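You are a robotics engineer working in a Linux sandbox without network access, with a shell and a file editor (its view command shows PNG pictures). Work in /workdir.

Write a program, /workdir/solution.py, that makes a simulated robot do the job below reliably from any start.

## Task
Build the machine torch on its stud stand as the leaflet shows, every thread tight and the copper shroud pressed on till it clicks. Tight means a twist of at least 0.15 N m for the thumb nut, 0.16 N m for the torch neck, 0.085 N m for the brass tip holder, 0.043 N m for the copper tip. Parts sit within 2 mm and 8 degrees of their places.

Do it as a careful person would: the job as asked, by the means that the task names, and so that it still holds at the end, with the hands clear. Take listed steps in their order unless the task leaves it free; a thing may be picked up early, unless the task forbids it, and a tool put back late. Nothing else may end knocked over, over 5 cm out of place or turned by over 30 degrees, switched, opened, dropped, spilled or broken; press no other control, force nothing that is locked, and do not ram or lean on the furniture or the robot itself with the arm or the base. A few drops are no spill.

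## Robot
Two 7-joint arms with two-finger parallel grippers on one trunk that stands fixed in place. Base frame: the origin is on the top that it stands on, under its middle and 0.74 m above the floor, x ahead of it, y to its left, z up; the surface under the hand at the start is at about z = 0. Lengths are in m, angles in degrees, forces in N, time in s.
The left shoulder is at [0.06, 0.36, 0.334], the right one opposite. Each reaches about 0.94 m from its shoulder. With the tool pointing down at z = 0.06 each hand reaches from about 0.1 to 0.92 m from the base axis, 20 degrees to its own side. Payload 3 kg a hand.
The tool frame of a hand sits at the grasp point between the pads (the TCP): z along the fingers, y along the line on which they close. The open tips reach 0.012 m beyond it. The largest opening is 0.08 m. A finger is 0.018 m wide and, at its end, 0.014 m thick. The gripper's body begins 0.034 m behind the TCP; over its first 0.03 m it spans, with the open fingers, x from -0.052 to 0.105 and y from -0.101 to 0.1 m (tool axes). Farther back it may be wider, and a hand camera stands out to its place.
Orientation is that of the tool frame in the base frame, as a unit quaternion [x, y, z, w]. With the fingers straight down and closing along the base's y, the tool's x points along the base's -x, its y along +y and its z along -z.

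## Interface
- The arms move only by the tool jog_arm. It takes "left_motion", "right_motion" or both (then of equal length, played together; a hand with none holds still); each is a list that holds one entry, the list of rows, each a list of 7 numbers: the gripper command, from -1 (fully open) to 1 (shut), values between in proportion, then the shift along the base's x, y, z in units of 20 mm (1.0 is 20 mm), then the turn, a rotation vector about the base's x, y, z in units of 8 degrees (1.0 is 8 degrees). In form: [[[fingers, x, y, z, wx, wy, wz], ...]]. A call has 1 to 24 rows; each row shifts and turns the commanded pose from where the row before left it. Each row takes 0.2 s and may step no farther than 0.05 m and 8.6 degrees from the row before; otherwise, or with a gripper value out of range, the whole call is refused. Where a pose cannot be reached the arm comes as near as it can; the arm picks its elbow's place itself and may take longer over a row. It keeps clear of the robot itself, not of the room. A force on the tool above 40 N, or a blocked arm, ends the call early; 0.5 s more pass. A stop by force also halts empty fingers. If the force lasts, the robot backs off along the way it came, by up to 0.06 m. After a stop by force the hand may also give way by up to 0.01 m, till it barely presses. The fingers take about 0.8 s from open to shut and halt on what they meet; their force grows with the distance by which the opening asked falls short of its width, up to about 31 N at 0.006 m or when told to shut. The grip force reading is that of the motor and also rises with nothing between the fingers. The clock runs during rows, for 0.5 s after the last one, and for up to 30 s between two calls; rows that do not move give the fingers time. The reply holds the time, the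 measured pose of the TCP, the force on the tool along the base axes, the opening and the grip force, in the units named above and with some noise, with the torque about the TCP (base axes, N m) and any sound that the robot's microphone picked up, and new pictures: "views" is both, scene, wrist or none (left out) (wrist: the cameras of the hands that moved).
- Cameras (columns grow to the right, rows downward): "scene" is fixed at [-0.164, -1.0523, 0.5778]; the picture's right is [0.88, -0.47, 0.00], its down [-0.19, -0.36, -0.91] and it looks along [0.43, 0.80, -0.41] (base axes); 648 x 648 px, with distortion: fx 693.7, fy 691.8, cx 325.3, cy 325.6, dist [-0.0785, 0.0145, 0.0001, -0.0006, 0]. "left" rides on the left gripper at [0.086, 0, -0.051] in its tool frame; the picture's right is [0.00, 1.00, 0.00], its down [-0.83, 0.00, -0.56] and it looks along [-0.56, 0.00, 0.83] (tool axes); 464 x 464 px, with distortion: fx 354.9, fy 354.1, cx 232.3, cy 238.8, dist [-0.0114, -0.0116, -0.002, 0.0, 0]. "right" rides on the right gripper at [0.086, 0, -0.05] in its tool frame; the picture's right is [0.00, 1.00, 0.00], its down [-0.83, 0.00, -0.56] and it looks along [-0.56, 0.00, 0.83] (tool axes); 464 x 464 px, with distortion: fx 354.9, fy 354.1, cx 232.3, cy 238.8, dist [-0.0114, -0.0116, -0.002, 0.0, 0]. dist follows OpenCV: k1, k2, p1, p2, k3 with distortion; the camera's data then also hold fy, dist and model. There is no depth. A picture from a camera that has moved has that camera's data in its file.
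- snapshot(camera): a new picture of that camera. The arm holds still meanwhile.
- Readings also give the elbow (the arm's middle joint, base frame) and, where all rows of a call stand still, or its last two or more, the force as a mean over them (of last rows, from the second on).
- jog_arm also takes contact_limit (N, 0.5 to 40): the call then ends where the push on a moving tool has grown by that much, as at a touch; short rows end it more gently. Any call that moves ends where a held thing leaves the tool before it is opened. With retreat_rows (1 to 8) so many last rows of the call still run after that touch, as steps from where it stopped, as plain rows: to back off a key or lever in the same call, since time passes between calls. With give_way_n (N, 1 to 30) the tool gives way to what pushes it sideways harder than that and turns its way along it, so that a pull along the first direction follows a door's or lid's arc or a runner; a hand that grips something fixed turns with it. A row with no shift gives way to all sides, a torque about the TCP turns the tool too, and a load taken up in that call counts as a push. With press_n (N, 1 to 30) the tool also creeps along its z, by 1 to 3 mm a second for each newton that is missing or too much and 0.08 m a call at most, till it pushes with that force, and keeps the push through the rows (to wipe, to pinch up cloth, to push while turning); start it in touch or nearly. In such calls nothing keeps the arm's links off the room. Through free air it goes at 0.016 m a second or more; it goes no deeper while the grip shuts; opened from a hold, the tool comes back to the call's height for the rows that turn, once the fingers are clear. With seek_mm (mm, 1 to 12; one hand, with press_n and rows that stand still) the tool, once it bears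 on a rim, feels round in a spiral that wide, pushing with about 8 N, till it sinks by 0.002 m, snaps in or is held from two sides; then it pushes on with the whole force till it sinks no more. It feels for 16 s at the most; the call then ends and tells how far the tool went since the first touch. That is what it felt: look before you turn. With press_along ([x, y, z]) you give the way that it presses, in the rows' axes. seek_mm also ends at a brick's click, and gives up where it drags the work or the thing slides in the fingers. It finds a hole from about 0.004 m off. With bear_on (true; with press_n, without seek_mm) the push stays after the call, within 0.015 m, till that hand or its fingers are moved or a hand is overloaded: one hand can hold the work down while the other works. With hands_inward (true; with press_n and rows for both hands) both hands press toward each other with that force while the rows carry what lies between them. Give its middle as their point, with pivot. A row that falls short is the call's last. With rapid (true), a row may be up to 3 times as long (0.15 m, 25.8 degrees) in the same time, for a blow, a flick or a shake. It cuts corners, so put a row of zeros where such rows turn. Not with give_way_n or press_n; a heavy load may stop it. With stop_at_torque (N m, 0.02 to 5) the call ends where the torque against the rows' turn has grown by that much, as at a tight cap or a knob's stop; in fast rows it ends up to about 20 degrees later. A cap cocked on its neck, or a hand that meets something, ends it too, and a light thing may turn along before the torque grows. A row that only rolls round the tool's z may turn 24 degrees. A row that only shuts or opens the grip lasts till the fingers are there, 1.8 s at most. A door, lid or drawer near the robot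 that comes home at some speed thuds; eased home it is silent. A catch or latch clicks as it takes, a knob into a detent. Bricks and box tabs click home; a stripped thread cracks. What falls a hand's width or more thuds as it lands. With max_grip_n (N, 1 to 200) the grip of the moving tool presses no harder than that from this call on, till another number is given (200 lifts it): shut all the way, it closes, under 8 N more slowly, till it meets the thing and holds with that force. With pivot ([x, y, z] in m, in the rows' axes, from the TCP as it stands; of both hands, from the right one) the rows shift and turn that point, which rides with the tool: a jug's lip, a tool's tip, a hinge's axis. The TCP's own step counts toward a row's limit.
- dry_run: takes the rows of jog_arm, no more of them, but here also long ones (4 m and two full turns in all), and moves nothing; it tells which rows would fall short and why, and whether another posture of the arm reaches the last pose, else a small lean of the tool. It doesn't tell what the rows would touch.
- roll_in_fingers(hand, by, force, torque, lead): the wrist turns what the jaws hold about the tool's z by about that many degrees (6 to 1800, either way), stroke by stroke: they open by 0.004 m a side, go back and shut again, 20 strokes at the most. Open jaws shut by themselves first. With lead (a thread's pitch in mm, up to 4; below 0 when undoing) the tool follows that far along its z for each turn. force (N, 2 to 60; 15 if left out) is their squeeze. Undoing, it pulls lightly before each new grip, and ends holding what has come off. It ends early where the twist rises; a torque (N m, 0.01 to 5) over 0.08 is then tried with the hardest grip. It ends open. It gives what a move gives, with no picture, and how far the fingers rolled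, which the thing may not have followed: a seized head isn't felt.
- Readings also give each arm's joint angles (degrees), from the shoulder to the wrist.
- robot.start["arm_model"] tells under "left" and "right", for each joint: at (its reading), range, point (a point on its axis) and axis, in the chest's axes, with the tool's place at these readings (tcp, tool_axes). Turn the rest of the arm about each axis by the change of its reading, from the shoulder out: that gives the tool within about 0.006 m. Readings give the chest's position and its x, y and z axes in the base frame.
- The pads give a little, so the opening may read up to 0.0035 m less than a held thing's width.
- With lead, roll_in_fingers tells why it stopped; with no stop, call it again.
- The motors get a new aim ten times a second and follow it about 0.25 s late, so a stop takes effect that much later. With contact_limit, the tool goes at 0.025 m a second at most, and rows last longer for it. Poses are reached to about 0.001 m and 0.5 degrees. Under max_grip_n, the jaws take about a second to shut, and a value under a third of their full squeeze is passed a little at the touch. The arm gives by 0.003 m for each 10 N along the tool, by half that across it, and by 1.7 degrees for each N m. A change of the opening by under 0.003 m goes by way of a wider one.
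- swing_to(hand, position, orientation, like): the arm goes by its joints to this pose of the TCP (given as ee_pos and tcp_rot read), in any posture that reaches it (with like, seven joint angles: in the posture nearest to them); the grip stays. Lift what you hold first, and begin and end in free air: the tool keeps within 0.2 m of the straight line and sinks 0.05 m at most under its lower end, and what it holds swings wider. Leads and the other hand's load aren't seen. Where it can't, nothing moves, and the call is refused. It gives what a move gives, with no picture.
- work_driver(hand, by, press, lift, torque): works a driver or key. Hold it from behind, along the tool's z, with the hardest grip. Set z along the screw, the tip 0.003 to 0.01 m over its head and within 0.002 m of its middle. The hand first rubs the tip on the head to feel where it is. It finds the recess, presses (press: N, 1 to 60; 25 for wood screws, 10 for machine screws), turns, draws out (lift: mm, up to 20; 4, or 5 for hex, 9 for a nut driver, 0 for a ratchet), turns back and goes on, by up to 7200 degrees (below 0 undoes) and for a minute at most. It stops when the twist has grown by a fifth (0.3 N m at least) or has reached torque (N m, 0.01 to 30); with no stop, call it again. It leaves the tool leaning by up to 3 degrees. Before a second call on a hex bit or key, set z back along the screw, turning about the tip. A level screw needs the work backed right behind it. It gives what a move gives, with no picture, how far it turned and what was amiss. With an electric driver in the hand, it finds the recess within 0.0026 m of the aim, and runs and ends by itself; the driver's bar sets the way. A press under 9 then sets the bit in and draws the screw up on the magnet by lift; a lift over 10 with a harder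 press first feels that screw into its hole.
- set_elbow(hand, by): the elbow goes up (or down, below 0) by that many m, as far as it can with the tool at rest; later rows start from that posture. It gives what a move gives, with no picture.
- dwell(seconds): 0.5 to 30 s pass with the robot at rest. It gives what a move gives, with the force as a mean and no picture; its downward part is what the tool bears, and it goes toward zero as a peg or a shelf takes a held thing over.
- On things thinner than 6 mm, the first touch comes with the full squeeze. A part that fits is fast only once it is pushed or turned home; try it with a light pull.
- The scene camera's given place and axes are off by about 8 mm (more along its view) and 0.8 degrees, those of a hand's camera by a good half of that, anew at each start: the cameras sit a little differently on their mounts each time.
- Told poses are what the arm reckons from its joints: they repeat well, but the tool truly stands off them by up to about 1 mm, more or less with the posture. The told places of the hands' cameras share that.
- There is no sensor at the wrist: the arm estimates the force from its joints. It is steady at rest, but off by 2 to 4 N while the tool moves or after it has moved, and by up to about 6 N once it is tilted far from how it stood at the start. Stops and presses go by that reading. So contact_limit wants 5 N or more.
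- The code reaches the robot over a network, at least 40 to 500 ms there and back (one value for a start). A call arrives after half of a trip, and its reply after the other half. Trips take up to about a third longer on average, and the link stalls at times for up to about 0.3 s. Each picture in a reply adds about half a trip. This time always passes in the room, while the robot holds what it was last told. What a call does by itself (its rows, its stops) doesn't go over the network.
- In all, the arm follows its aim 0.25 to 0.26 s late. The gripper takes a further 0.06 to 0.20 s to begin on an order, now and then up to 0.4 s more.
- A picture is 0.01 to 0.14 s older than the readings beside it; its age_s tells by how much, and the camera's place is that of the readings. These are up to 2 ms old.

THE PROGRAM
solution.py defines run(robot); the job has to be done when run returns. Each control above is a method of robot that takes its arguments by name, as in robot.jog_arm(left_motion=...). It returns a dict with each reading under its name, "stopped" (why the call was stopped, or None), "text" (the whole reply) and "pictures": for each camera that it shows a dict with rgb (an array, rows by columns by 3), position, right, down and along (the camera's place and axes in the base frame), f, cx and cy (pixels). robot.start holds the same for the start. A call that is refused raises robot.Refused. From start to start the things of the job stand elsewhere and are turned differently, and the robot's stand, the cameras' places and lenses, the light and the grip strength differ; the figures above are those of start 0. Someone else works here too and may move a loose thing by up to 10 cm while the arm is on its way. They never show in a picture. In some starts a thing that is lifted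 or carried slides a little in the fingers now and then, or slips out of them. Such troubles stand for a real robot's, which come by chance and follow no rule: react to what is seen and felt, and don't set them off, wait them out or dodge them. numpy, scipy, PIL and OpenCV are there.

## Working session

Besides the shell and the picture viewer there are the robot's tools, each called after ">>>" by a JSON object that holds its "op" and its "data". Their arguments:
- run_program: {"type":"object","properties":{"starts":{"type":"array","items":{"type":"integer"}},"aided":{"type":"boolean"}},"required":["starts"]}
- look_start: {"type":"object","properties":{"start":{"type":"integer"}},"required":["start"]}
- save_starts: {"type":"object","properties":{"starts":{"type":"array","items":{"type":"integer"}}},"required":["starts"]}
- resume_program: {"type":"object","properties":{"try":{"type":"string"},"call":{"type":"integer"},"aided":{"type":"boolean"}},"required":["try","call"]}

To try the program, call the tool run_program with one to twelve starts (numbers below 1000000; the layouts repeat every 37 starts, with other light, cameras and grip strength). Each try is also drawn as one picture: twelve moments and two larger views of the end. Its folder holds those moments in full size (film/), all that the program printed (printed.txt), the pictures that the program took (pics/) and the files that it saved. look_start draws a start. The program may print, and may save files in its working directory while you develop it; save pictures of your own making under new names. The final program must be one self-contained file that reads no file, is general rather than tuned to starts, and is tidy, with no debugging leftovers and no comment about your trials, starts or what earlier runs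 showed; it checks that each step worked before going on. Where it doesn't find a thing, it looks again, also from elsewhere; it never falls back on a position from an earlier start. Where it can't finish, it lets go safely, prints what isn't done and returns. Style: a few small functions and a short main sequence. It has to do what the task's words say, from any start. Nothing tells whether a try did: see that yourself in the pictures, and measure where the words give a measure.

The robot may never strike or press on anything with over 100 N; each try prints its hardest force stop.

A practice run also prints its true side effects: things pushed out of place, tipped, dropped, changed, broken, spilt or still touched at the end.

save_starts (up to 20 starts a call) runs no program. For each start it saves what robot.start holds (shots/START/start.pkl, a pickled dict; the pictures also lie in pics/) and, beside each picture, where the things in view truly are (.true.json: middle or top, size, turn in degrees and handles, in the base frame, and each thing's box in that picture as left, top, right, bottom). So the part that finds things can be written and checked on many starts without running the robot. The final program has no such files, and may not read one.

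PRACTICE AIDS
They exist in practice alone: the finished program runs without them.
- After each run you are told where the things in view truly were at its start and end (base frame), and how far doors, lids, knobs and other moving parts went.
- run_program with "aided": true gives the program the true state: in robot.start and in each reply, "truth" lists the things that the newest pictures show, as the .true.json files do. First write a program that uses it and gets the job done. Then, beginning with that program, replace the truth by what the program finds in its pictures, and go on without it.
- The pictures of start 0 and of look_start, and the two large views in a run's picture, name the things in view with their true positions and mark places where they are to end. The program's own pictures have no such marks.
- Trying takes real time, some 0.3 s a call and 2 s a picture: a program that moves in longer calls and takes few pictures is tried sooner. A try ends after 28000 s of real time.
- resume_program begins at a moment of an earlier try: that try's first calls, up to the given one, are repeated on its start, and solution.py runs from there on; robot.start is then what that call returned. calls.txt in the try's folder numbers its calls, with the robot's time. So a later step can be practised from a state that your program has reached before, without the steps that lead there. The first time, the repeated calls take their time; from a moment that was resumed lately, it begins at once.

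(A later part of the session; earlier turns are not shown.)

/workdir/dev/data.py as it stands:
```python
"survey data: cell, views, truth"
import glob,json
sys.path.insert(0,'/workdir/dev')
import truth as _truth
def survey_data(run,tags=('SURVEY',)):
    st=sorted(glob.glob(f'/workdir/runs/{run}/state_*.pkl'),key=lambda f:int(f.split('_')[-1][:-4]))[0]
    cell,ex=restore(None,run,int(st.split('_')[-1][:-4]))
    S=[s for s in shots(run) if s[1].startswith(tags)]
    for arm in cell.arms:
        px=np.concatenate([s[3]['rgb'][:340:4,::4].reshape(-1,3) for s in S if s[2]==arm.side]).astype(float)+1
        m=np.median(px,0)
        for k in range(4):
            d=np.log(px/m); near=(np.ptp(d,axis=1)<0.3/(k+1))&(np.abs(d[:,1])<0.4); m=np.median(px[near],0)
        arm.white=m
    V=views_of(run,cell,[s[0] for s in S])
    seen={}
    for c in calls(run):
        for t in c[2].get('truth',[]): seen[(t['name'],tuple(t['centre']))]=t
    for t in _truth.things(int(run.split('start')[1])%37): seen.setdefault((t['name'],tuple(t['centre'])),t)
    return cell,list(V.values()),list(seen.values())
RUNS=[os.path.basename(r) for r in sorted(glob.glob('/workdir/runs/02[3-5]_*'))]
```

```bash
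cd /workdir; cat src/h_build.py; cat dev/harness.py dev/main.py; cat dev/replay.py dev/ed.py dev/lg.sh dev/sh.py
```

```text
# ------------------------------------------------------------------ the torch

@dataclass(frozen=True)
class Thread:
    start: float   # the height in mm at which the part rests on it, not yet turned
    pitch: float
    tight: float   # N m
    tool: float    # the height of the tool over the part's bottom, in mm


@dataclass(frozen=True)
class Step:
    """A part, what it is aimed by, and the heights in mm at which its bottom begins to go on and ends."""
    kind: str
    base: str
    entry: float
    seat: float
    x: float = 0
    y: float = 0
    thread: Thread = None

    def pose(self, cell, height=None):
        return cell.built[0].T @ pose(np.array([self.x, self.y, self.seat if height is None else height]) * MM)

    def place(self, cell):
        end = self.seat if self.thread is None else self.thread.start
        turns = pose(R=turn(UP, np.arange(0, 360, 15))) if self.kind == "brass tip holder" else symmetries(self.kind)
        base = next((thing for thing in cell.built if thing.kind == self.base), None)
        return Place(self.pose(cell, end) @ turns, (self.entry - end) * MM, base)


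STEPS = [
    Step("insulating plate", "stand", 84.7, 21.9),
    Step("spring housing", "stand", 84.7, 29.8),
    *[Step("die spring", "spring housing", 45.8, 34, x, y) for x, y in POCKETS],
    Step("neck plate", "stand", 84.7, 46),
    *[Step("thumb nut", "neck plate", 84.7, 67.8, x, 0, Thread(74.3, 1.0, 0.15, 17.5)) for x in STUDS],
    Step("torch neck", "neck plate", 83.5, 72.1, thread=Thread(78.4, 2.0, 0.16, 66)),
    Step("insulator ring", "torch neck", 156, 140.2),
    Step("brass tip holder", "torch neck", 156, 148.7, thread=Thread(152.9, 1.25, 0.085, 20)),
    Step("gas diffuser", "brass tip holder", 172.7, 148.8),
    Step("copper tip", "torch neck", 172.7, 166, thread=Thread(169.4, 1.0, 0.043, 21)),
    Step("copper shroud", "torch neck", 195, 139.8),
]
STROKE = 240   # degrees that the wrist turns in one go


def roll(arm, degrees, pitch=0.0, step=24, **options):
    """Turns the tool about its own axis, clockwise for degrees above 0, following a thread of that pitch."""
    n, z = max(1, math.ceil(abs(degrees) / step)), arm.aim[:3, 2]
    row = [1 - arm.opening / 0.04, *(z * pitch * MM * degrees / 360 / n / 0.02).tolist(), *(z * degrees / n / 8).tolist()]
    return arm.jog([row] * n, **options)


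class Screwing:
    """Screws a part home that rests on its thread, stroke by stroke, watching it go down."""

    def __init__(self, cell, part, step):
        self.cell, self.part, self.step, self.thread = cell, part, step, step.thread
        self.arm = max(cell.arms, key=lambda arm: np.linalg.norm(part.middle - arm.foot))
        self.hold = pose([0, 0, self.thread.tool * MM], DOWN)
        self.others = cell.around(part)
        self.start = self.seat = None

    @property
    def height(self):
        return self.part.T[2, 3] - self.seat

    def come_down(self):
        """Brings the open hand round the part, with the wrist wound back."""
        arm, part = self.arm, self.part
        arm.other.make_room(part.middle)
        arm.set_fingers(opening_for(part.kind))
        poses = part.T @ symmetries(part.kind)
        index, Q = arm.chain.postures(backed(poses @ self.hold, STANDOFF), ELBOWS[:1] + [10, 0, -15, 0, 0, 0, 0])
        k = np.argmin(np.abs(arm.chain.wound(Q) - 42))
        if not arm.travel(Q[k]):
            raise Mishap(f"the hand finds no way to the {part.kind}")
        part.T = poses[index[k]]
        views = home_in(arm, part, self.hold, self.others)
        base = self.step.place(self.cell).base
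        seen = track(base, views, (1.2, 1.2, 1, 0.001, 0.001, 0.5), self.cell.around(base))
        self.start, self.seat = arm.T, self.step.seat * MM + seen.T[2, 3] - base.T[2, 3]
        note('   come_down', arm.q.round(), 'height', round(self.height * 1000, 2), 'base', round(seen.score, 2), ((seen.middle - base.middle) * 1000).round(1))

    def wind_back(self):
        """Opens the fingers, turns back, measures the part, and gets ready to grip it again. Gives the degrees turned."""
        arm, part = self.arm, self.part
        arm.set_fingers(opening_for(part.kind))
        turned = (turn_of(arm.T[:3, :3] @ self.start[:3, :3].T) @ self.start[:3, 2] + 60) % 360 - 60
        roll(arm, -turned)
        yaw = 0.001 if part.shape.round else 20
        seen = track(part, [look(arm)], (0.15, 0.15, 1.2, 0.001, 0.001, yaw), self.others)
        part.T = min(seen.T @ symmetries(part.kind), key=lambda T: apart(T @ self.hold, self.start)[1] + 1000 * (
            arm.chain.wound(arm.q) + turn_of((T @ self.hold)[:3, :3] @ arm.T[:3, :3].T) @ arm.T[:3, 2] < 5))
        note('   stroke', round(turned), 'height', round(self.height * 1000, 2), round(seen.score, 2), arm.q.round(), off_truth(self.cell, part))
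        if seen.score < LIKELY:
            raise Mishap(f"the {part.kind} has come off its thread")
        if abs(arm.q[2]) > 45:
            arm.back_off(STANDOFF)
            self.come_down()
        else:
            arm.slide(part.T @ self.hold)
        return turned

    def run_down(self):
        """Turns the part with a light grip till it is on its seat and sinks no more."""
        heights, stroke = [self.height], self.thread.pitch * MM * STROKE / 360
        while len(heights) < 5 or heights[-5] - heights[-1] > stroke:
            idle = len(heights) > 2 and heights[-3] - heights[-1] < stroke
            if idle and self.height < 1.5 * MM:
                return
            self.arm.set_fingers(0, max_grip_n=14)
            roll(self.arm, STROKE, self.thread.pitch, stop_at_torque=0.15, **({"press_n": 5} if idle else {}))
            self.wind_back()
            heights.append(self.height)
        raise Mishap(f"the {self.part.kind} does not run down its thread")

    def tighten(self):
        """Turns on with a firm grip till the twist is over the least, and then till the fingers slip."""
        arm = self.arm
        for _ in range(3):
            arm.set_fingers(0, max_grip_n=FIRM)
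            reply = roll(arm, 120, self.thread.pitch, step=5, stop_at_torque=self.thread.tight + 0.025)
            note('   twist', reply["stopped"], reply[arm.side + "_moment"])
            if "torque" in str(reply["stopped"]):
                roll(arm, 50, step=5)
                arm.set_fingers(opening_for(self.part.kind))
                return
            self.wind_back()
        raise Mishap(f"the {self.part.kind} does not get tight")

    def finish(self):
        self.come_down()
        self.run_down()
        self.tighten()
        self.arm.back_off(0.015, speed=0.3)
        self.arm.back_off(0.045)
        seat = self.step.pose(self.cell)
        self.part.T = pose(seat[:3, 3], track(self.part, [look(self.arm)], (0.3, 0.3, 0.5, 0.001, 0.001, 20), self.others).T[:3, :3])


def press_home(arm, since):
    """Presses the shroud on till it clicks."""
    for force in (12, 25):
        arm.jog(STILL * 2, press_n=force, press_along=[0, 0, -1])
        if any("snap" in sound or "click" in sound for sound in arm.cell.sounds[since:]):
            return
    raise Mishap("the copper shroud does not click")


def check_placed(cell, part, views):
    """Makes sure that the part is at its place, by the views at hand or else from two other sides."""
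    others = cell.around(part)
    for closer in [False] * bool(views) + [True]:
        views = views_round(cell, part.middle, 0.145 + part.shape.size) if closer else views
        seen = track(part, views, (0.4 + closer, 0.4 + closer, 3, 2, 2, 1), others)
        sights = [(view, view.unexplained(others)) for view in views]
        rival = settle_on(part.kind, climb(part.kind, part.middle, sights, others), views, others)
        note('   in place', round(seen.score, 2), ((seen.middle - part.middle) * 1000).round(1), round(angle(seen.axis, part.axis), 1), 'rival', round(rival.score, 2), ((rival.middle - part.middle) * 1000).round(1), round(angle(rival.axis, UP)), off_truth(cell, part))
        seen = rival if rival.score > 1.15 * seen.score else seen
        slant = math.sin(math.radians(angle(seen.axis, part.axis)))
        if seen.score > LIKELY and np.linalg.norm(seen.middle - part.middle) < 2.5 * MM and slant < 0.12:
            return
    cell.in_work, cell.last_seen = None, part.middle * [1, 1, 0]
    part.T, part.score = seen.T, seen.score
    if seen.score < SURE:
        cell.things.remove(part)
    raise Mishap(f"the {part.kind} is not in its place")


def set_in(cell, step):
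    """Fetches the step's part and leaves it on its place. Gives the arm that did it."""
    place, since = step.place(cell), len(cell.sounds)
    arm, seat = put(fetch(cell, find(cell, step.kind), place.seats), place)
    if step.kind == "copper shroud":
        press_home(arm, since)
    let_go(arm)
    cell.in_work = Thing(step.kind, seat if seat[2, 2] > 0 else seat @ symmetries(step.kind)[-1])
    cell.things.append(cell.in_work)
    return arm


def mount(cell, step):
    """Does one step of the leaflet. After a mishap it goes on with a part that is on already."""
    views = [] if cell.in_work else [look(set_in(cell, step))]
    part = cell.in_work
    check_placed(cell, part, views)
    if step.thread:
        Screwing(cell, part, step).finish()
    part.T[:3, 3], cell.in_work = step.pose(cell)[:3, 3], None
    cell.built.append(part)


def recover(cell):
    """Gets both hands empty and into free air."""
    for arm in cell.arms:
        if arm.load is None and arm.margin(arm.q)[0] < 0:
            arm.set_fingers(max(arm.gap + 6 * MM, arm.opening))
            arm.back_off(0.06)
    for arm in cell.arms:
        if arm.load is not None:
            put_away(arm)


def persist(cell, job, *arguments):
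    """Does the job, with new tries after mishaps."""
    for cell.mishaps in range(8):
        try:
            if cell.mishaps:
                recover(cell)
            return job(cell, *arguments)
        except (Mishap, cell.robot.Refused) as mishap:
            print("trying again:", mishap)
            note('MISHAP', mishap)
    raise Failed("too many mishaps")


def shut_in_later(cell, thing):
    """Whether the loose part would be much harder to get at beside what is built before it."""
    if cell.built[0].distance(thing.middle[None], 0.2)[0] > 0.11:
        return False
    steps = STEPS[:max(i for i, step in enumerate(STEPS) if step.kind == thing.kind) + 1]
    seats, loose, things = steps[-1].place(cell).seats, cell.loose, cell.things
    now = plan_pick(cell, thing, seats, loose)
    cell.things = things + [Thing(step.kind, step.pose(cell)) for step in steps[:-1]]
    later = plan_pick(cell, thing, seats, loose)
    cell.things = things
    return now is not None and (later is None or later[0] > now[0] + 5)


def clear_the_stand(cell):
    """Sets aside the parts that stand too near the stand."""
    for thing in sorted(cell.loose, key=lambda thing: -thing.box[1][2]):
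        if thing in cell.things and shut_in_later(cell, thing):
            note('ASIDE', thing.kind, thing.middle.round(3))
            put_away(fetch(cell, thing))


def get_bearings(cell):
    """Finds the leaflet, the stand, the boards and the parts, keeping high over the table till then."""
    clutter = Thing("clutter", pose([0.3, 0, 0]))
    cell.things = [clutter, Thing("leaflet's strip", pose([0.57, 0, 0]))]
    leaflet = read_leaflet(cell)
    cell.things = [clutter, leaflet]
    known, views = [leaflet] + [Thing("robot's foot", pose(arm.foot)) for arm in cell.arms], []
    for offset in (0, 0.08):
        if any(lacking(kind, known) for kind in FIXTURES + PARTS):
            views += survey(cell, offset)
            take_stock(views, known)
    cell.things, cell.built = known, [thing for thing in known if thing.kind == "stand"]
    if not cell.built:
        raise Failed("the stand is not in sight")


def stand_clear(cell):
    """Takes both hands, empty, away from the work."""
    try:
        recover(cell)
        for arm in cell.arms:
            arm.make_room(cell.built[0].middle if cell.built else 0.4 * X)
    except (Failed, Mishap) as failure:
        print("the hands may not be clear:", failure)


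def run(robot):
    cell = Cell(robot)
    try:
        get_bearings(cell)
        persist(cell, clear_the_stand)
        for step in STEPS:
            persist(cell, mount, step)
        print("the torch is built")
    except Failed as failure:
        print(f"stopped: {failure}. Not done:", ", ".join(step.kind for step in STEPS[max(0, len(cell.built) - 1):]))
    stand_clear(cell)

# ---- development harness
import pickle as _pk, time as _tm, os as _os, sys as _sys, traceback as _tb
np.set_printoptions(precision=4,suppress=True,linewidth=220)
class Logged:
    def __init__(s,robot,n=0):
        s._r=robot; s.Refused=robot.Refused; s.start=robot.start; s.n=n; s.t0=_tm.time(); s.f=open('calls.pkl','wb'); s.txt=open('log.txt','w',buffering=1)
        _pk.dump(('start',{},dict(robot.start),n),s.f); globals()['note']=s.note
    def note(s,*a): print(*a,file=s.txt)
    def __getattr__(s,name):
        fn=getattr(s._r,name)
        def call(**kw):
            short={k:(f'{len(v[0])}x{np.round(v[0][0],3).tolist()}' if k.endswith('motion') else np.round(v,3).tolist() if isinstance(v,(list,float)) else v) for k,v in kw.items() if k!='orientation'}
            if name=='swing_to': short=kw['hand']+str(np.round(kw['like']).astype(int).tolist())
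            try: r=fn(**kw)
            except s.Refused as e:
                s.note(f'#- {name} {short} REFUSED {e}'); raise
            s.n+=1
            _pk.dump((name,kw,dict(r),s.n),s.f); s.f.flush()
            h=kw.get('hand') or ('left' if 'left_motion' in kw else 'right' if 'right_motion' in kw else None)
            o=''
            if h and name!='dry_run' or name=='dwell':
                for h in ([h] if h else ['left','right']):
                    o+=f" p={r.get(h+'_ee_pos')} F={r.get(h+'_wrist_force')} M={r.get(h+'_moment')} g={r.get(h+'_finger_gap')} {r.get(h+'_grasp_force')}N"
            extra={k:v for k,v in r.items() if k not in('text','pictures','truth','time_s','stopped','arm_model','taken') and not k.startswith(('left_','right_','chest','left joints','right joints','stopped in'))}
            more=[l for l in r['text'].split('\n') if l.strip() and not l.startswith(('time_s','left_','right_','chest','stopped in','left joints','right joints')) and l.split(':')[0] not in extra] if name!='snapshot' else ''
            s.note(f"#{s.n} t={r.get('time_s')} rt={_tm.time()-s.t0:.0f} {name} {short}{o} {('STOP '+str(r['stopped']).split('; the commanded')[0].replace('the force on the tool changed by as much as was asked','TOUCH').replace('stopped in row ','')) if r['stopped'] else ''} {extra or ''} {more or ''}")
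            return r
        return call
import copyreg as _cr
class _P(_pk.Pickler):
    def persistent_id(s,o):
        if isinstance(o,Logged): return 'robot'
        if isinstance(o,type) and globals().get(o.__name__) is o and o.__module__==Cell.__module__: return o.__name__
    def reducer_override(s,o):
        if not isinstance(o,(type,Logged)) and globals().get(type(o).__name__) is type(o) and type(o).__module__==Cell.__module__: return (_cr._reconstructor,(type(o),object,None),o.__dict__)
        return NotImplemented
def checkpoint(cell,name,**extra):
    with open(f'state_{cell.robot.n}.pkl','wb') as f: _P(f).dump((cell,extra))
    cell.robot.note('CHECKPOINT',name,cell.robot.n)
def restore(robot,run,n):
    class U(_pk.Unpickler):
        def persistent_load(s,k): return robot if k=='robot' else globals()[k]
    return U(open(f'/workdir/runs/{run}/state_{n}.pkl','rb')).load()
def note(*a): pass
def off_truth(cell,thing):
    T=[t for t in cell.readings.get('truth',[]) if t['name']==thing.kind]
    if not T: return ''
    t=min(T,key=lambda t:np.linalg.norm(np.array(t['centre'])-thing.middle)); d=(thing.middle-t['centre'])*1000
    return f"<{d[0]:.0f} {d[1]:.0f} {d[2]:.0f} t{angle(thing.axis,UP):.0f}/{t['tilt']}>"

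RESUME=None
_run=run; _persist=persist; _Cell=Cell
def persist(cell,job,*a):
    if RESUME and not a and len(cell.built)>1: return
    if a and STEPS.index(a[0])<len(cell.built)-1: return
    checkpoint(cell,job.__name__+' '+(a[0].kind if a else '')+f' cpu={_tm.process_time():.0f}')
    if not a:
        for t in cell.things: note('  THING',t.kind,round(t.score,2),(t.middle*1000).round(1),round(angle(t.axis,UP)),off_truth(type('C',(),{'readings':robot_start}),t))
    return _persist(cell,job,*a)
def run(robot):
    global get_bearings
    globals()['robot_start']=robot.start; robot=Logged(robot,RESUME[1] if RESUME else 0)
    if RESUME:
        old=restore(robot,*RESUME)[0]
        def get_bearings(cell):
            cell.__dict__.update(old.__dict__)
            for a in cell.arms: a.cell=cell
        Cell.__init__=lambda s,r:None
    try: _run(robot)
    except Exception: note('CRASH',_tb.format_exc()); raise
    note('END',f'cpu={_tm.process_time():.0f}')
"replay(run, upto): runs the run's own code on its recorded replies; gives the frames at that call"
import sys,pickle,time,os,glob,types; sys.path.insert(0,'/workdir/dev')
from load import *
__name__='<run_path>'
sys.modules['<run_path>']=types.ModuleType('x')
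RUN=sys.argv[1]; RUN=os.path.basename(glob.glob(f'/workdir/runs/{RUN}*')[0])
_p=f'/workdir/runs/{RUN}/solution.py' if os.path.exists(f'/workdir/runs/{RUN}/solution.py') and not os.environ.get('NEW') else '/tmp/sol.py'
exec(compile(open(_p).read(),_p,'exec'))
exec(open('/workdir/dev/viz.py').read())
class Halt(BaseException): pass
CALLS={c[3]:c for c in calls(RUN)}
REF={}
_n=0
for l in open(f'/workdir/runs/{RUN}/log.txt'):
    m=re.match(r'#(\d+) ',l)
    if m: _n=int(m.group(1))
    elif l.startswith('#- '): REF[_n]=REF.get(_n,0)+1
class Tape:
    class Refused(Exception): pass
    def __init__(s,n,upto): s.n=n; s.upto=upto; s.ref=dict(REF)
    def note(s,*a): pass
    def __getattr__(s,name):
        def call(**kw):
            if s.n>=s.upto:
                f=sys._getframe(1); F={}
                while f: F.setdefault(f.f_code.co_name,dict(f.f_locals)); f=f.f_back
                raise Halt(F)
            if s.ref.get(s.n): s.ref[s.n]-=1; raise s.Refused('x')
            s.n+=1; c=CALLS[s.n]; assert c[0]==name,(s.n,c[0],name); return c[2]
        return call
def replay(upto):
    n=max(k for k in (int(f.split('_')[-1][:-4]) for f in glob.glob(f'/workdir/runs/{RUN}/state_*.pkl')) if k<upto)
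    cell,_=restore(Tape(n,upto),RUN,n)
    try:
        if len(cell.built)==1: _persist(cell,clear_the_stand)
        for step in STEPS[len(cell.built)-1:]: _persist(cell,mount,step)
    except Halt as h: return cell,h.args[0]
    except Failed as e: return cell,{}
def truth(n,kind=''):
    return [(t['name'],np.array(t['centre'])*1000) for t in CALLS[n][2].get('truth',[]) if kind in t['name']]
def sub(f,a,b):
    f='/workdir/src/'+[x for x in __import__('os').listdir('/workdir/src') if x.startswith(f)][0] if len(f)==1 else f
    s=open(f).read(); assert s.count(a)==1,(f,a,s.count(a)); open(f,'w').write(s.replace(a,b))
def put(f,start,end,new):
    "replaces from start up to (not including) end"
    f='/workdir/src/'+[x for x in __import__('os').listdir('/workdir/src') if x.startswith(f)][0]
    s=open(f).read(); assert s.count(start)==1,(f,start,s.count(start)); i=s.index(start); j=s.index(end,i+1) if end else len(s); open(f,'w').write(s[:i]+new+s[j:])
#!/bin/bash
grep -v "swing_to \(left\|right\)\[.*N *$" /workdir/runs/$1/log.txt | sed -e "s/jog_arm //; s/'\(left\|right\)_motion': /\1 /; s/ rt=[0-9]*//; s/ t=None//; s/{'camera': '\([a-z]*\)'}/\1/; s/\"[a-z]* joints allow a turn about the tool's z of: \([^\"]*\)\"//; s/'//g" | cut -c1-${2:-330}
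import sys; sys.path.insert(0,'/workdir/dev')
from load import *
import cv2
run=sys.argv[1]; S=shots(run); want=[int(a) for a in sys.argv[2].split(',')] if len(sys.argv)>2 and sys.argv[2]!='all' else [s[0] for s in S]
z=float(sys.argv[3]) if len(sys.argv)>3 else 1; cols=int(sys.argv[4]) if len(sys.argv)>4 else 3
T=[]
for n,tag,side,p,rd in S:
    if n in want:
        im=(255*(p['rgb'][:,:,::-1]/255.)**0.7).astype('uint8')
        if p['down'][2]>0: im=im[::-1,::-1]
        im=cv2.resize(im,(int(464*z),)*2,interpolation=cv2.INTER_AREA if z<1 else cv2.INTER_CUBIC); cv2.putText(im,f'{n} {side}',(3,14),0,0.5,(0,255,255),1); T.append(im)
cols=min(cols,len(T))
while len(T)%cols: T.append(T[0]*0)
cv2.imwrite('/tmp/a.png',np.vstack([np.hstack(T[i:i+cols]) for i in range(0,len(T),cols)]))
```

```bash
cd /workdir; cat dev/fake.py dev/fk.sh dev/why.py dev/viz.py dev/load.py; ls runs | tail -30; du -sh runs; df -h /workdir /tmp
```

```text
exec(open('/workdir/dev/off.py').read()); exec(open('/workdir/dev/data.py').read())
import traceback
VERB=os.environ.get('V')
LOG=[]
def note(*a):
    s=' '.join(str(x) for x in a)
    if VERB and not s.startswith('   '): print(f'[{time.process_time()-T0:.0f}]',s,flush=True)
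    LOG.append(a)
import builtins
def print(*a,**k):
    if a[0]!='trying again:': builtins.print(*a,**k)
class FakeRobot:
    class Refused(Exception): pass
    def __init__(s,cell): s.cell=cell; s.width=0; s.n=0; s.swings=0
    def out(s,arm,q,gap=None):
        T=arm.chain.forward(q)[0][0]; r={arm.side+'_joint angles':q,arm.side+'_ee_pos':T[:3,3],arm.side+'_tcp_rot':Rotation.from_matrix(T[:3,:3]).as_quat(),'stopped':None,'text':'',arm.side+'_moment':[0,0,0]}
        if gap is not None: r[arm.side+'_finger_gap']=gap
        s.n+=1; return r
    def swing_to(s,hand,position,like,orientation):
        s.swings+=1; return s.out([a for a in s.cell.arms if a.side==hand][0],np.array(like))
    def jog_arm(s,left_motion=None,right_motion=None,**o):
        arm=s.cell.arms[left_motion is None]; T=arm.aim; q=arm.q
        for r in (left_motion or right_motion)[0]:
            T=nudged(T,np.r_[np.array(r[1:4])*0.02,np.radians(np.array(r[4:])*8)])
            Q,ok=arm.chain.solve(T[None],q[None],5); q=Q[0]
        if not ok[0]: note('SHORT',arm.side,q.round(),sys._getframe(3).f_code.co_name,sys._getframe(4).f_code.co_name)
        g=arm.robot_gap(q)[0]
        if g<0.011 and sys._getframe(4).f_code.co_name not in('home_in','grip','let_go') and not all(a.T[2,3]>0.1 and np.linalg.norm(a.T[:3,3]-a.other.T[:3,3])<0.15 for a in s.cell.arms): note('GUARD',round(g*1000),sys._getframe(4).f_code.co_name)
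        return {**s.out(arm,q,max(0.04*(1-r[0]),s.width if r[0]>0.99 else 0)),'heard':'snap','text':'' if ok[0] else 'out of reach'}
class FV:
    def outline(s,*a): return [1]
def look(arm): return FV()
def refresh(*a): pass
def track(t,*a): return Thing(t.kind,t.T.copy(),1)
fit=track
def rate(*a): return 1
def off_truth(*a): return ''
def check_placed(*a): pass
_grip=grip
def grip(arm,thing,width): arm.cell.robot.width=width; _grip(arm,thing,width)
def lower(arm,seat,entry): arm.slide(seat@inv(arm.load.T)); return True
def _rd(s): roll(s.arm,240); s.wind_back()
Screwing.run_down=_rd; Screwing.tighten=lambda s:None
def survey(*a): return []
def load_layout(st):
    run=[r for r in RUNS if r.endswith('start'+st)][0]
    n=sorted(int(f.split('_')[-1][:-4]) for f in glob.glob(f'/workdir/runs/{run}/state_*.pkl'))[0]
    old,_=restore(None,run,n); R=type('R',(),{'start':old.readings}); cell=Cell(R); cell.robot=FakeRobot(cell)
    K,TR=pickle.load(open(f'/workdir/known/{st}.pkl','rb')); cell.things=[Thing(*k) for k in K]
    for t in cell.things:
        if 'holder' in t.kind: t.T=t.T@pose(R=turn(UP,30))
    FIX={'9':('thumb nut',0,[0.35,-0.246,0]),'11':('thumb nut',1,[0.407,-0.267,0]),'19':('thumb nut',1,[0.464,-0.204,0]),'15':('insulator ring',None,[0.184,-0.554,0]),'23':('die spring',3,None)}
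    if st in FIX:
        k,i,p=FIX[st]
        if i is not None: t=[t for t in cell.things if t.kind==k][i]; cell.things.remove(t)
        cell.things.append(Thing(k,pose(p if p else t.middle*[1,1,0]+[0,0,0.012]),0.5))
    if st=='23': cell.things.append(Thing('plate board',pose([0.345,0.46,0],turn(UP,-90))))
    if st=='34': t=[t for t in cell.things if t.kind=='thumb nut'][1]; t.T=pose([0.408,-0.009,0.0])
    cell.built=[t for t in cell.things if t.kind=='stand']
    return cell
if __name__!='x' and not os.environ.get('NORUN'):
  for st in sys.argv[1].split(','):
    cell=load_layout(st); T0=time.process_time(); LOG.clear(); res='ok'
    import builtins
    try:
        persist(cell,clear_the_stand)
        for step in STEPS: persist(cell,mount,step)
    except Failed as e: res=f'FAILED {step.kind if len(cell.built)>1 else ""} {e}'
    except Exception: traceback.print_exc(); res='CRASH'
    ev=[]
    for a in LOG:
        if a[0]=='PICK' and (a[3]>7 or a[4]): ev.append(f'{a[1].split()[-1]}:{a[3]}/p{a[4]:.0f}/t{a[6]}')
        elif a[0] in('ASIDE',): ev.append('ASIDE-'+a[1].split()[-1])
        elif a[0]=='MISHAP' and str(a[1]) not in ev: ev.append(str(a[1]))
        elif a[0]=='HANDOVER': ev.append('HO')
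        elif a[0] in('SHORT','GUARD'): ev.append(' '.join(map(str,a)))
    print(st,res,f'{time.process_time()-T0:.0f}s calls {cell.robot.n} swings {cell.robot.swings}',' '.join(ev),flush=True)
#!/bin/bash
cd /workdir; ./mk.sh; export OMP_NUM_THREADS=1
python3 dev/fake.py $1 > /tmp/f1 2>&1 & python3 dev/fake.py $2 > /tmp/f2 2>&1; wait; cat /tmp/f1 /tmp/f2 | cut -c1-${3:-420}
import os; os.environ['NORUN']='1'
exec(open('/workdir/dev/fake.py').read())
def topmap(cell,px=0.0022):
    xs,ys=np.arange(0.62,-0.06,-px),np.arange(0.66,-0.66,-px); im=np.full((len(xs),len(ys),3),200,'uint8')
    C={'blue':(150,90,40),'red':(0,0,220),'copper':(40,90,190),'brass':(40,170,190),'yellow':(0,230,255),'steel':(150,140,140),'white':(255,255,255),'black':(30,30,30)}
    L=[(apply(t.T,s.corners),s) for t in cell.things for s in t.shape.solids]
    for P,s in sorted(L,key=lambda a:a[0][:,2].max()):
        xy=np.column_stack([(0.66-P[:,1])/px,(0.62-P[:,0])/px]).round().astype(np.int32); h=cv2.convexHull(xy)
        cv2.fillConvexPoly(im,h,C[s.colour]); cv2.polylines(im,[h],True,(0,0,0),1)
    return im
def advance(cell,n):
    "pretend the first n steps are done"
    for step in STEPS[:n]:
        t=max([t for t in cell.loose if t.kind==step.kind],key=lambda t:t.score); t.T=step.pose(cell); cell.built.append(t)
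def why(cell,thing,seats):
    kind=thing.kind; poses=thing.T@symmetries(kind); skip=[thing]
    print(kind,(thing.middle*1000).round(),'tilt',round(angle(thing.axis,UP)),'r',[round(np.linalg.norm((thing.middle-a.foot)[:2]),3) for a in cell.arms],'bottom',round(thing.box[0][2]*1000,1))
    o=holds(kind)[(tilt_of(poses[:,None]@holds(kind)['T'])<50).any(0)]
    d=placing_holds(cell,kind,o,seats,skip) if seats is not None else o
    print(' options',len(o),'direct',len(d),np.unique(d['pitch']),'takers',len(taking_holds(cell,kind,seats,skip)) if seats is not None else '')
    for name,oo in (('direct',d),('any',o)):
        tools=(poses[:,None]@oo['T']).reshape(-1,4,4); ok=(tilt_of(tools)<=50)&(apply(tools,[[-0.009,0,0.012],[0.009,0,0.012]])[...,2].min(1)>=0)
        tools=tools[ok]
        if not len(tools): print('  ',name,'none'); continue
        room=np.isfinite(hand_room(cell,tools,opening_for(kind),skip)); tools=tools[room]
        s=f'  {name}: tilt ok {ok.sum()} room {room.sum()}'
        tools=tools[::1+len(tools)//600]
        for a in cell.arms:
            if len(tools):
                i,Q=a.chain.postures(tools); w=a.ways_in(tools,backed(tools,STANDOFF),opening_for(kind))[0]
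                g=a.robot_gap(Q,opening_for(kind),a.other.rest(thing.middle)).max()*1000 if len(Q) else 0
                s+=f' | {a.side} ik {len(set(i))} gap {g:.0f} ways {len(set(w))}'
        print(s)
def draw(view,things,z=3,box=None,gamma=0.8):
    im=np.clip(view.rgb/view.arm.white*0.55,0,1)**gamma*255
    if box is None: box=(0,0,view.size,view.size)
    x0,y0,x1,y1=[int(v) for v in box]
    M=np.array([[z,0,-x0*z+(z-1)/2],[0,z,-y0*z+(z-1)/2]],float)
    im=np.ascontiguousarray(cv2.warpAffine(im,M,(int((x1-x0)*z),int((y1-y0)*z)),flags=cv2.INTER_CUBIC).clip(0,255).astype('uint8')[:,:,::-1])
    for t in things:
        P,xy,n=view.outline(t)[:3]
        for p in xy@M[:,:2].T+M[:,2]: cv2.circle(im,(int(p[0]*16),int(p[1]*16)),14,(0,255,0),-1,cv2.LINE_AA,4)
    return im
def crop(view,thing,px=300,others=(),half=None):
    c=view.project(thing.middle); h=half or 1.25*math.hypot(thing.shape.radius,thing.shape.height/2)*view.focal[0]/view.depth(thing.middle)+4
    h=int(h)+1; c=c.astype(int)
    return cv2.resize(draw(view,[thing,*others],px/(2*h),(c[0]-h,c[1]-h,c[0]+h,c[1]+h)),(px,px))
def sheet(T,out,cols=6,labels=None):
    T=list(T)
    if labels:
        for m,l in zip(T,labels): cv2.putText(m,str(l),(2,12),0,0.42,(0,255,255),1)
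    cols=min(cols,len(T))
    while len(T)%cols: T.append(T[0]*0)
    cv2.imwrite(out,np.vstack([np.hstack(T[i:i+cols]) for i in range(0,len(T),cols)]))
import pickle,re,numpy as np
def calls(run):
    f=open(f'/workdir/runs/{run}/calls.pkl','rb'); L=[]
    while True:
        try: L.append(pickle.load(f))
        except (EOFError,pickle.UnpicklingError): return L
def shots(run):
    "snapshots: (call number, tag line, side, picture, readings)"
    L=calls(run); tags={}; tag=''
    for l in open(f'/workdir/runs/{run}/log.txt'):
        m=re.match(r'#(\d+) ',l)
        if m: tags[int(m.group(1))]=tag
        elif not l.startswith('#'): tag=l.strip()
    rd={}; out=[]
    for n,c in enumerate(L):
        name,kw,r=c[:3]
        if len(c)>3: n=c[3]
        if isinstance(r,str): continue
        rd={**rd,**r}
        if name=='snapshot': out.append((n,tags.get(n,''),kw['camera'],r['pictures'][kw['camera']],rd))
    return out
024_start23
024_start26
024_start27
024_start29
025_start15
025_start18
025_start22
025_start24
025_start25
025_start30
025_start31
025_start32
025_start33
025_start34
025_start35
025_start36
026_start24
027_start24
028_start39
028_start40
028_start42
028_start43
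028_start44
028_start45
028_start46
028_start51
028_start53
028_start54
028_start70
028_start71
4.4G	runs
Filesystem      Size  Used Avail Use% Mounted on
/dev/vda        252G  6.0G   76G   8% /
/dev/vda        252G  6.0G   76G   8% /
```

```bash
cd /workdir; for s in 39 53 54; do echo == $s; grep -v "^#[0-9]" runs/028_start$s/log.txt | grep -v "THING\|refresh" | cut -c1-220 | tail -40; done
```

```text
== 39
   stroke 240 height 0.55 0.52 [ 71.  29.  -4. 119.   4.  33.  80.] <-0 -1 -1 t0/0>
   stroke 240 height 0.04 0.47 [ 71.  29.  -4. 119.   3.  32.  81.] <-0 -1 -1 t0/0>
   stroke 113 height -0.51 0.5 [ 69.  29.  -2. 120.   2.  32.  81.] <-0 -1 -1 t0/0>
   stroke 240 height -0.64 0.5 [ 68.  29.  -1. 119.   1.  32.  82.] <-0 -1 -0 t0/0>
   stroke 144 height -0.49 0.51 [ 68.  28.  -1. 119.   1.  32.  82.] <-0 -1 -0 t0/0>
   twist stopped in row 6 (left hand): the torque grew by the amount asked; the commanded pose is now the measured one [0.11, 0.03, -0.04]
CHECKPOINT mount torch neck cpu=105 792
PICK torch neck left 2.9 0.0 [ 0.   0.  68.4] 0
#- swing_to left[71, 64, 0, 44, 0, 72, -186] REFUSED it found no way there; nothing moved
#- swing_to left[71, 64, 0, 44, 0, 72, -186] REFUSED it found no way there; nothing moved
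MISHAP the hand finds no way to the torch neck
PICK torch neck left 2.9 0.0 [ 0.   0.  69.4] 0
#- swing_to left[71, 64, 0, 44, 0, 73, 86] REFUSED it found no way there; nothing moved
#- swing_to left[71, 64, 0, 44, 0, 73, 86] REFUSED it found no way there; nothing moved
MISHAP the hand finds no way to the torch neck
PICK torch neck left 2.8 0.0 [ 0.   0.  70.4] 0
#- swing_to left[71, 64, 0, 44, 0, 73, 48] REFUSED it found no way there; nothing moved
#- swing_to left[71, 64, 0, 44, 0, 73, 48] REFUSED it found no way there; nothing moved
MISHAP the hand finds no way to the torch neck
PICK torch neck left 2.8 0.0 [ 0.   0.  65.4] 0
#- swing_to left[71, 64, 0, 44, 0, 72, -26] REFUSED it found no way there; nothing moved
#- swing_to left[71, 64, 0, 44, 0, 72, -26] REFUSED it found no way there; nothing moved
MISHAP the hand finds no way to the torch neck
PICK torch neck left 2.9 0.0 [ 0.   0.  71.4] 0
#- swing_to left[71, 64, 0, 44, 0, 73, -135] REFUSED it found no way there; nothing moved
#- swing_to left[71, 64, 0, 44, 0, 73, -135] REFUSED it found no way there; nothing moved
MISHAP the hand finds no way to the torch neck
PICK torch neck left 2.9 0.0 [ 0.   0.  65.4] 0
#- swing_to left[71, 64, 0, 44, 0, 72, -163] REFUSED it found no way there; nothing moved
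#- swing_to left[71, 64, 0, 44, 0, 72, -163] REFUSED it found no way there; nothing moved
MISHAP the hand finds no way to the torch neck
PICK torch neck left 2.8 0.0 [ 0.   0.  63.4] 0
#- swing_to left[71, 64, 0, 44, 0, 72, 83] REFUSED it found no way there; nothing moved
#- swing_to left[71, 64, 0, 44, 0, 72, 83] REFUSED it found no way there; nothing moved
MISHAP the hand finds no way to the torch neck
PICK torch neck left 2.8 0.0 [ 0.   0.  62.4] 0
#- swing_to left[71, 64, 0, 44, 0, 72, -104] REFUSED it found no way there; nothing moved
#- swing_to left[71, 64, 0, 44, 0, 72, -104] REFUSED it found no way there; nothing moved
MISHAP the hand finds no way to the torch neck
END cpu=132
== 53
   stroke 241 height 2.7 0.47 [ 68.  14.  -8. 146.   6.  21.  71.] <0 -0 0 t0/0>
   stroke 240 height 2.23 0.5 [ 67.  14.  -7. 146.   5.  20.  71.] <0 -0 -0 t0/0>
   stroke 241 height 1.4 0.45 [ 67.  14.  -7. 146.   4.  20.  72.] <0 -0 0 t0/0>
   stroke 240 height 0.61 0.43 [ 66.  14.  -6. 146.   4.  20.  72.] <0 -0 0 t0/0>
   stroke 240 height 0.83 0.53 [ 65.  14.  -5. 146.   3.  20.  72.] <0 -0 1 t0/0>
   twist stopped in row 3 (left hand): the torque grew by the amount asked; the commanded pose is now the measured one [-0.05, 0.11, 0.07]
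CHECKPOINT mount torch neck cpu=95 748
PICK torch neck left 5.0 0.0 [-4.   0.  65.4] 0
#- swing_to left[62, 67, 35, 45, -33, 75, -102] REFUSED it found no way there; nothing moved
#- swing_to left[62, 67, 35, 45, -33, 75, -102] REFUSED it found no way there; nothing moved
MISHAP the hand finds no way to the torch neck
PICK torch neck left 5.2 0.0 [-4.   0.  68.4] 0
#- swing_to left[61, 67, 35, 46, -33, 75, -88] REFUSED it found no way there; nothing moved
#- swing_to left[61, 67, 35, 46, -33, 75, -88] REFUSED it found no way there; nothing moved
MISHAP the hand finds no way to the torch neck
PICK torch neck left 5.2 0.0 [-4.   0.  69.4] 0
#- swing_to left[61, 67, 35, 45, -33, 75, -88] REFUSED it found no way there; nothing moved
#- swing_to left[61, 67, 35, 45, -33, 75, -88] REFUSED it found no way there; nothing moved
MISHAP the hand finds no way to the torch neck
PICK torch neck left 5.1 0.0 [-4.   0.  68.4] 0
#- swing_to left[62, 67, 35, 45, -33, 75, -97] REFUSED it found no way there; nothing moved
#- swing_to left[62, 67, 35, 45, -33, 75, -97] REFUSED it found no way there; nothing moved
MISHAP the hand finds no way to the torch neck
PICK torch neck left 5.0 0.0 [-4.   0.  67.4] 0
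#- swing_to left[62, 67, 35, 45, -33, 75, -96] REFUSED it found no way there; nothing moved
#- swing_to left[62, 67, 35, 45, -33, 75, -96] REFUSED it found no way there; nothing moved
MISHAP the hand finds no way to the torch neck
PICK torch neck left 5.0 0.0 [-4.   0.  65.4] 0
#- swing_to left[62, 68, 35, 44, -33, 75, -108] REFUSED it found no way there; nothing moved
#- swing_to left[62, 68, 35, 44, -33, 75, -108] REFUSED it found no way there; nothing moved
MISHAP the hand finds no way to the torch neck
PICK torch neck left 5.1 0.0 [ 4.   0.  69.4] 0
#- swing_to left[61, 67, 35, 46, -33, 75, 100] REFUSED it found no way there; nothing moved
#- swing_to left[61, 67, 35, 46, -33, 75, 100] REFUSED it found no way there; nothing moved
MISHAP the hand finds no way to the torch neck
PICK torch neck left 5.0 0.0 [-4.   0.  66.4] 0
#- swing_to left[62, 67, 35, 45, -33, 75, -95] REFUSED it found no way there; nothing moved
#- swing_to left[62, 67, 35, 45, -33, 75, -95] REFUSED it found no way there; nothing moved
MISHAP the hand finds no way to the torch neck
END cpu=121
== 54
CHECKPOINT clear_the_stand  cpu=36 94
CHECKPOINT mount insulating plate cpu=44 94
PICK insulating plate right 6.3 0.0 [-14.   0.  15.] 0
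#- swing_to right[74, 39, 0, 96, 0, 45, -16] REFUSED it found no way there; nothing moved
#- swing_to right[74, 39, 0, 96, 0, 45, -16] REFUSED it found no way there; nothing moved
MISHAP the hand finds no way to the insulating plate
PICK insulating plate right 5.7 0.0 [-14.   0.  15.] 0
#- swing_to right[74, 39, 0, 96, 0, 45, -16] REFUSED it found no way there; nothing moved
#- swing_to right[74, 39, 0, 96, 0, 45, -16] REFUSED it found no way there; nothing moved
MISHAP the hand finds no way to the insulating plate
PICK insulating plate left 9.2 10.0 [-29.3   0.   13.9] 10
#- swing_to left[-34, -1, 30, 166, -146, -19, -127] REFUSED it found no way there; nothing moved
#- swing_to left[-34, -1, 30, 166, -146, -19, -127] REFUSED it found no way there; nothing moved
MISHAP the hand finds no way to the insulating plate
PICK insulating plate right 8.5 0.0 [-14.   0.  15.] 0
#- swing_to right[74, 39, 0, 96, 0, 45, -16] REFUSED it found no way there; nothing moved
#- swing_to right[74, 39, 0, 96, 0, 45, -16] REFUSED it found no way there; nothing moved
MISHAP the hand finds no way to the insulating plate
PICK insulating plate left 9.6 10.0 [-29.3   0.    6.9] 10
#- swing_to left[-39, 1, 35, 166, -146, -17, -127] REFUSED it found no way there; nothing moved
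#- swing_to left[-39, 1, 35, 166, -146, -17, -127] REFUSED it found no way there; nothing moved
MISHAP the hand finds no way to the insulating plate
PICK insulating plate right 8.9 0.0 [-14.   0.  15.] 0
#- swing_to right[74, 39, 0, 96, 0, 45, -16] REFUSED it found no way there; nothing moved
#- swing_to right[74, 39, 0, 96, 0, 45, -16] REFUSED it found no way there; nothing moved
MISHAP the hand finds no way to the insulating plate
PICK insulating plate right 7.8 0.0 [-14.   0.  15.] 0
#- swing_to right[74, 39, 0, 96, 0, 45, -16] REFUSED it found no way there; nothing moved
#- swing_to right[74, 39, 0, 96, 0, 45, -16] REFUSED it found no way there; nothing moved
MISHAP the hand finds no way to the insulating plate
PICK insulating plate left 10.3 10.0 [-29.3   0.   11.9] 10
#- swing_to left[-36, 0, 31, 166, -146, -18, -128] REFUSED it found no way there; nothing moved
#- swing_to left[-36, 0, 31, 166, -146, -18, -128] REFUSED it found no way there; nothing moved
MISHAP the hand finds no way to the insulating plate
END cpu=57
```

```bash
cd /workdir; for s in 39 53 54; do echo == $s; grep -m1 -B4 -A3 "REFUSED" runs/028_start$s/log.txt | cut -c1-260; done; echo; grep -c REFUSED runs/028*/log.txt; grep -h REFUSED runs/028*/log.txt | sed 's/.*REFUSED//' | sort | uniq -c; cat dev/off.py
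```

```text
== 39
#491 t=677.8 rt=1032 jog_arm {'right_motion': '2x[1.0, 0.006, -0.016, 0.37, -0.003, -0.004, 0.012]'} p=[0.3126, -0.4385, 0.0425] F=[0.0, -1.4, -1.8] M=[-0.01, -0.09, -0.06] g=0.0211 23.9N  {'hardest press of base, trunk or arm so far': '34 N', 'stops so far': 
#492 t=678.8 rt=1034 jog_arm {'right_motion': '2x[1.0, -0.099, -0.085, 0.739, 0.0, 0.0, 0.0]'} p=[0.3085, -0.4424, 0.0719] F=[0.0, -1.0, -1.2] M=[0.11, -0.02, 0.05] g=0.0211 24.3N  {'hardest press of base, trunk or arm so far': '34 N', 'stops so far': '2, the 
#493 t=None rt=1036 snapshot {'camera': 'right'}   
   check_grip 0.42 0.42 [-0.   0.3 -0.5] [-0.   0.3 -0.5] -0.1  <-1 -0 -1 t0/0>
#- swing_to right[-13, -17, -13, 135, -108, -8, -91] REFUSED it found no way there; nothing moved
#494 t=680.5 rt=1040 jog_arm {'right_motion': '1x[1.0, -0.004, -0.048, 0.022, -0.006, 0.002, -0.003]'} p=[0.3088, -0.4435, 0.0718] F=[0.1, -1.3, -1.1] M=[0.02, 0.05, 0.02] g=0.0211 24.5N  {'hardest press of base, trunk or arm so far': '34 N', 'stops so far': '
#- swing_to right[-13, -17, -14, 135, -108, -9, -91] REFUSED it found no way there; nothing moved
#495 t=681.8 rt=1043 jog_arm {'right_motion': '1x[1.0, 0.033, -0.017, -0.002, 0.0, 0.001, 0.014]'} p=[0.3088, -0.4434, 0.0718] F=[0.2, -1.4, -1.2] M=[0.02, 0.11, -0.05] g=0.0211 24.4N  {'hardest press of base, trunk or arm so far': '34 N', 'stops so far': '2, 
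== 53
#760 t=1055.0 rt=1532 jog_arm {'left_motion': '1x[0.06, 0.0, 0.0, 0.0, 0.0, 0.0, 0.0]'} p=[0.4277, 0.798, 0.2407] F=[1.1, -0.3, -1.4] M=[0.08, -0.03, -0.05] g=0.0373 0.0N   
#761 t=1057.2 rt=1534 swing_to left[-41, -20, 5, 106, 2, 94, 34] p=[0.4201, 0.6044, 0.5609] F=[1.7, 0.0, -1.6] M=[0.04, 0.16, -0.03] g=0.0373 0.0N   
#762 t=1060.0 rt=1536 swing_to left[-3, -19, 44, 81, -20, 115, -6] p=[0.3686, 0.1035, 0.6969] F=[0.4, 0.7, 1.0] M=[-0.17, -0.01, -0.08] g=0.0373 0.1N   
#763 t=1063.9 rt=1538 swing_to left[28, 19, 50, 81, -14, 87, -111] p=[0.2843, -0.2275, 0.4718] F=[1.5, -0.8, -0.7] M=[0.11, 0.16, 0.01] g=0.0373 0.0N   
#- swing_to left[62, 67, 35, 45, -33, 75, -102] REFUSED it found no way there; nothing moved
#764 t=1065.8 rt=1540 jog_arm {'left_motion': '6x[0.06, 0.146, 0.681, 1.167, 0.004, 0.001, 0.001]'} p=[0.3024, -0.1446, 0.612] F=[0.5, 0.0, -1.5] M=[-0.03, -0.06, -0.03] g=0.0373 0.0N   
#765 t=1067.4 rt=1542 swing_to left[42, 39, 42, 56, -21, 91, -110] p=[0.3384, -0.3052, 0.4314] F=[1.3, 0.1, -0.5] M=[-0.02, 0.17, 0.02] g=0.0373 0.0N   
#- swing_to left[62, 67, 35, 45, -33, 75, -102] REFUSED it found no way there; nothing moved
== 54
#104 t=181.2 rt=388 swing_to right[-47, 7, -3, 118, 0, 55, 24] p=[0.4271, -0.7985, 0.28] F=[-2.4, -0.1, -0.4] M=[0.06, -0.21, -0.15] g=0.059 0.0N   
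#105 t=183.2 rt=389 swing_to right[-8, 6, -3, 116, 0, 58, 9] p=[0.6219, -0.4671, 0.296] F=[-3.4, -2.5, 0.8] M=[0.19, -0.27, -0.04] g=0.059 0.1N   
#106 t=185.9 rt=392 swing_to right[31, 5, -2, 115, 0, 60, -7] p=[0.5627, -0.089, 0.3117] F=[-2.1, 1.8, 0.2] M=[-0.08, -0.15, -0.15] g=0.059 0.0N   
#107 t=187.9 rt=393 swing_to right[69, 4, -2, 114, 0, 62, -22] p=[0.2772, 0.1661, 0.3281] F=[-3.0, -0.9, 0.6] M=[0.02, -0.38, -0.26] g=0.059 0.0N   
#- swing_to right[74, 39, 0, 96, 0, 45, -16] REFUSED it found no way there; nothing moved
#108 t=190.3 rt=395 jog_arm {'right_motion': '6x[-0.48, 0.158, -0.673, 1.166, 0.001, 0.001, 0.003]'} p=[0.2973, 0.0855, 0.4679] F=[-2.4, 1.4, 1.6] M=[-0.18, -0.31, -0.34] g=0.059 0.0N   
#109 t=193.2 rt=398 swing_to right[73, 32, 0, 102, 0, 47, -17] p=[0.2517, 0.271, 0.1486] F=[-2.7, 0.3, 0.4] M=[0.02, -0.38, -0.13] g=0.059 0.1N   
#- swing_to right[74, 39, 0, 96, 0, 45, -16] REFUSED it found no way there; nothing moved

runs/028_start39/log.txt:28
runs/028_start40/log.txt:2
runs/028_start42/log.txt:0
runs/028_start43/log.txt:32
runs/028_start44/log.txt:70
runs/028_start45/log.txt:3
runs/028_start46/log.txt:0
runs/028_start51/log.txt:0
runs/028_start53/log.txt:16
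runs/028_start54/log.txt:16
runs/028_start70/log.txt:5
runs/028_start71/log.txt:0
    172  it found no way there; nothing moved
"offline access to solution.py and saved states"
import sys,runpy,pickle,time,os; sys.path.insert(0,'/workdir/dev')
from load import *
__name__='<run_path>'
import types; sys.modules['<run_path>']=types.ModuleType('x')
_s=os.environ.get('SOL','/tmp/sol.py'); exec(compile(open(_s).read(),_s,'exec'))
exec(open('/workdir/dev/viz.py').read())
note=print
def views_of(run,cell,ns=None):
    out={}
    for n,tag,side,p,rd in shots(run):
        if ns is None or n in ns:
            cell.readings.update(rd); arm=[a for a in cell.arms if a.side==side][0]
            cell.call=lambda *a,**k:{'pictures':{side:p}}
            out[n]=look(arm); out[n].tool=arm.T; out[n].gap=arm.gap
    del cell.call
    return out
```

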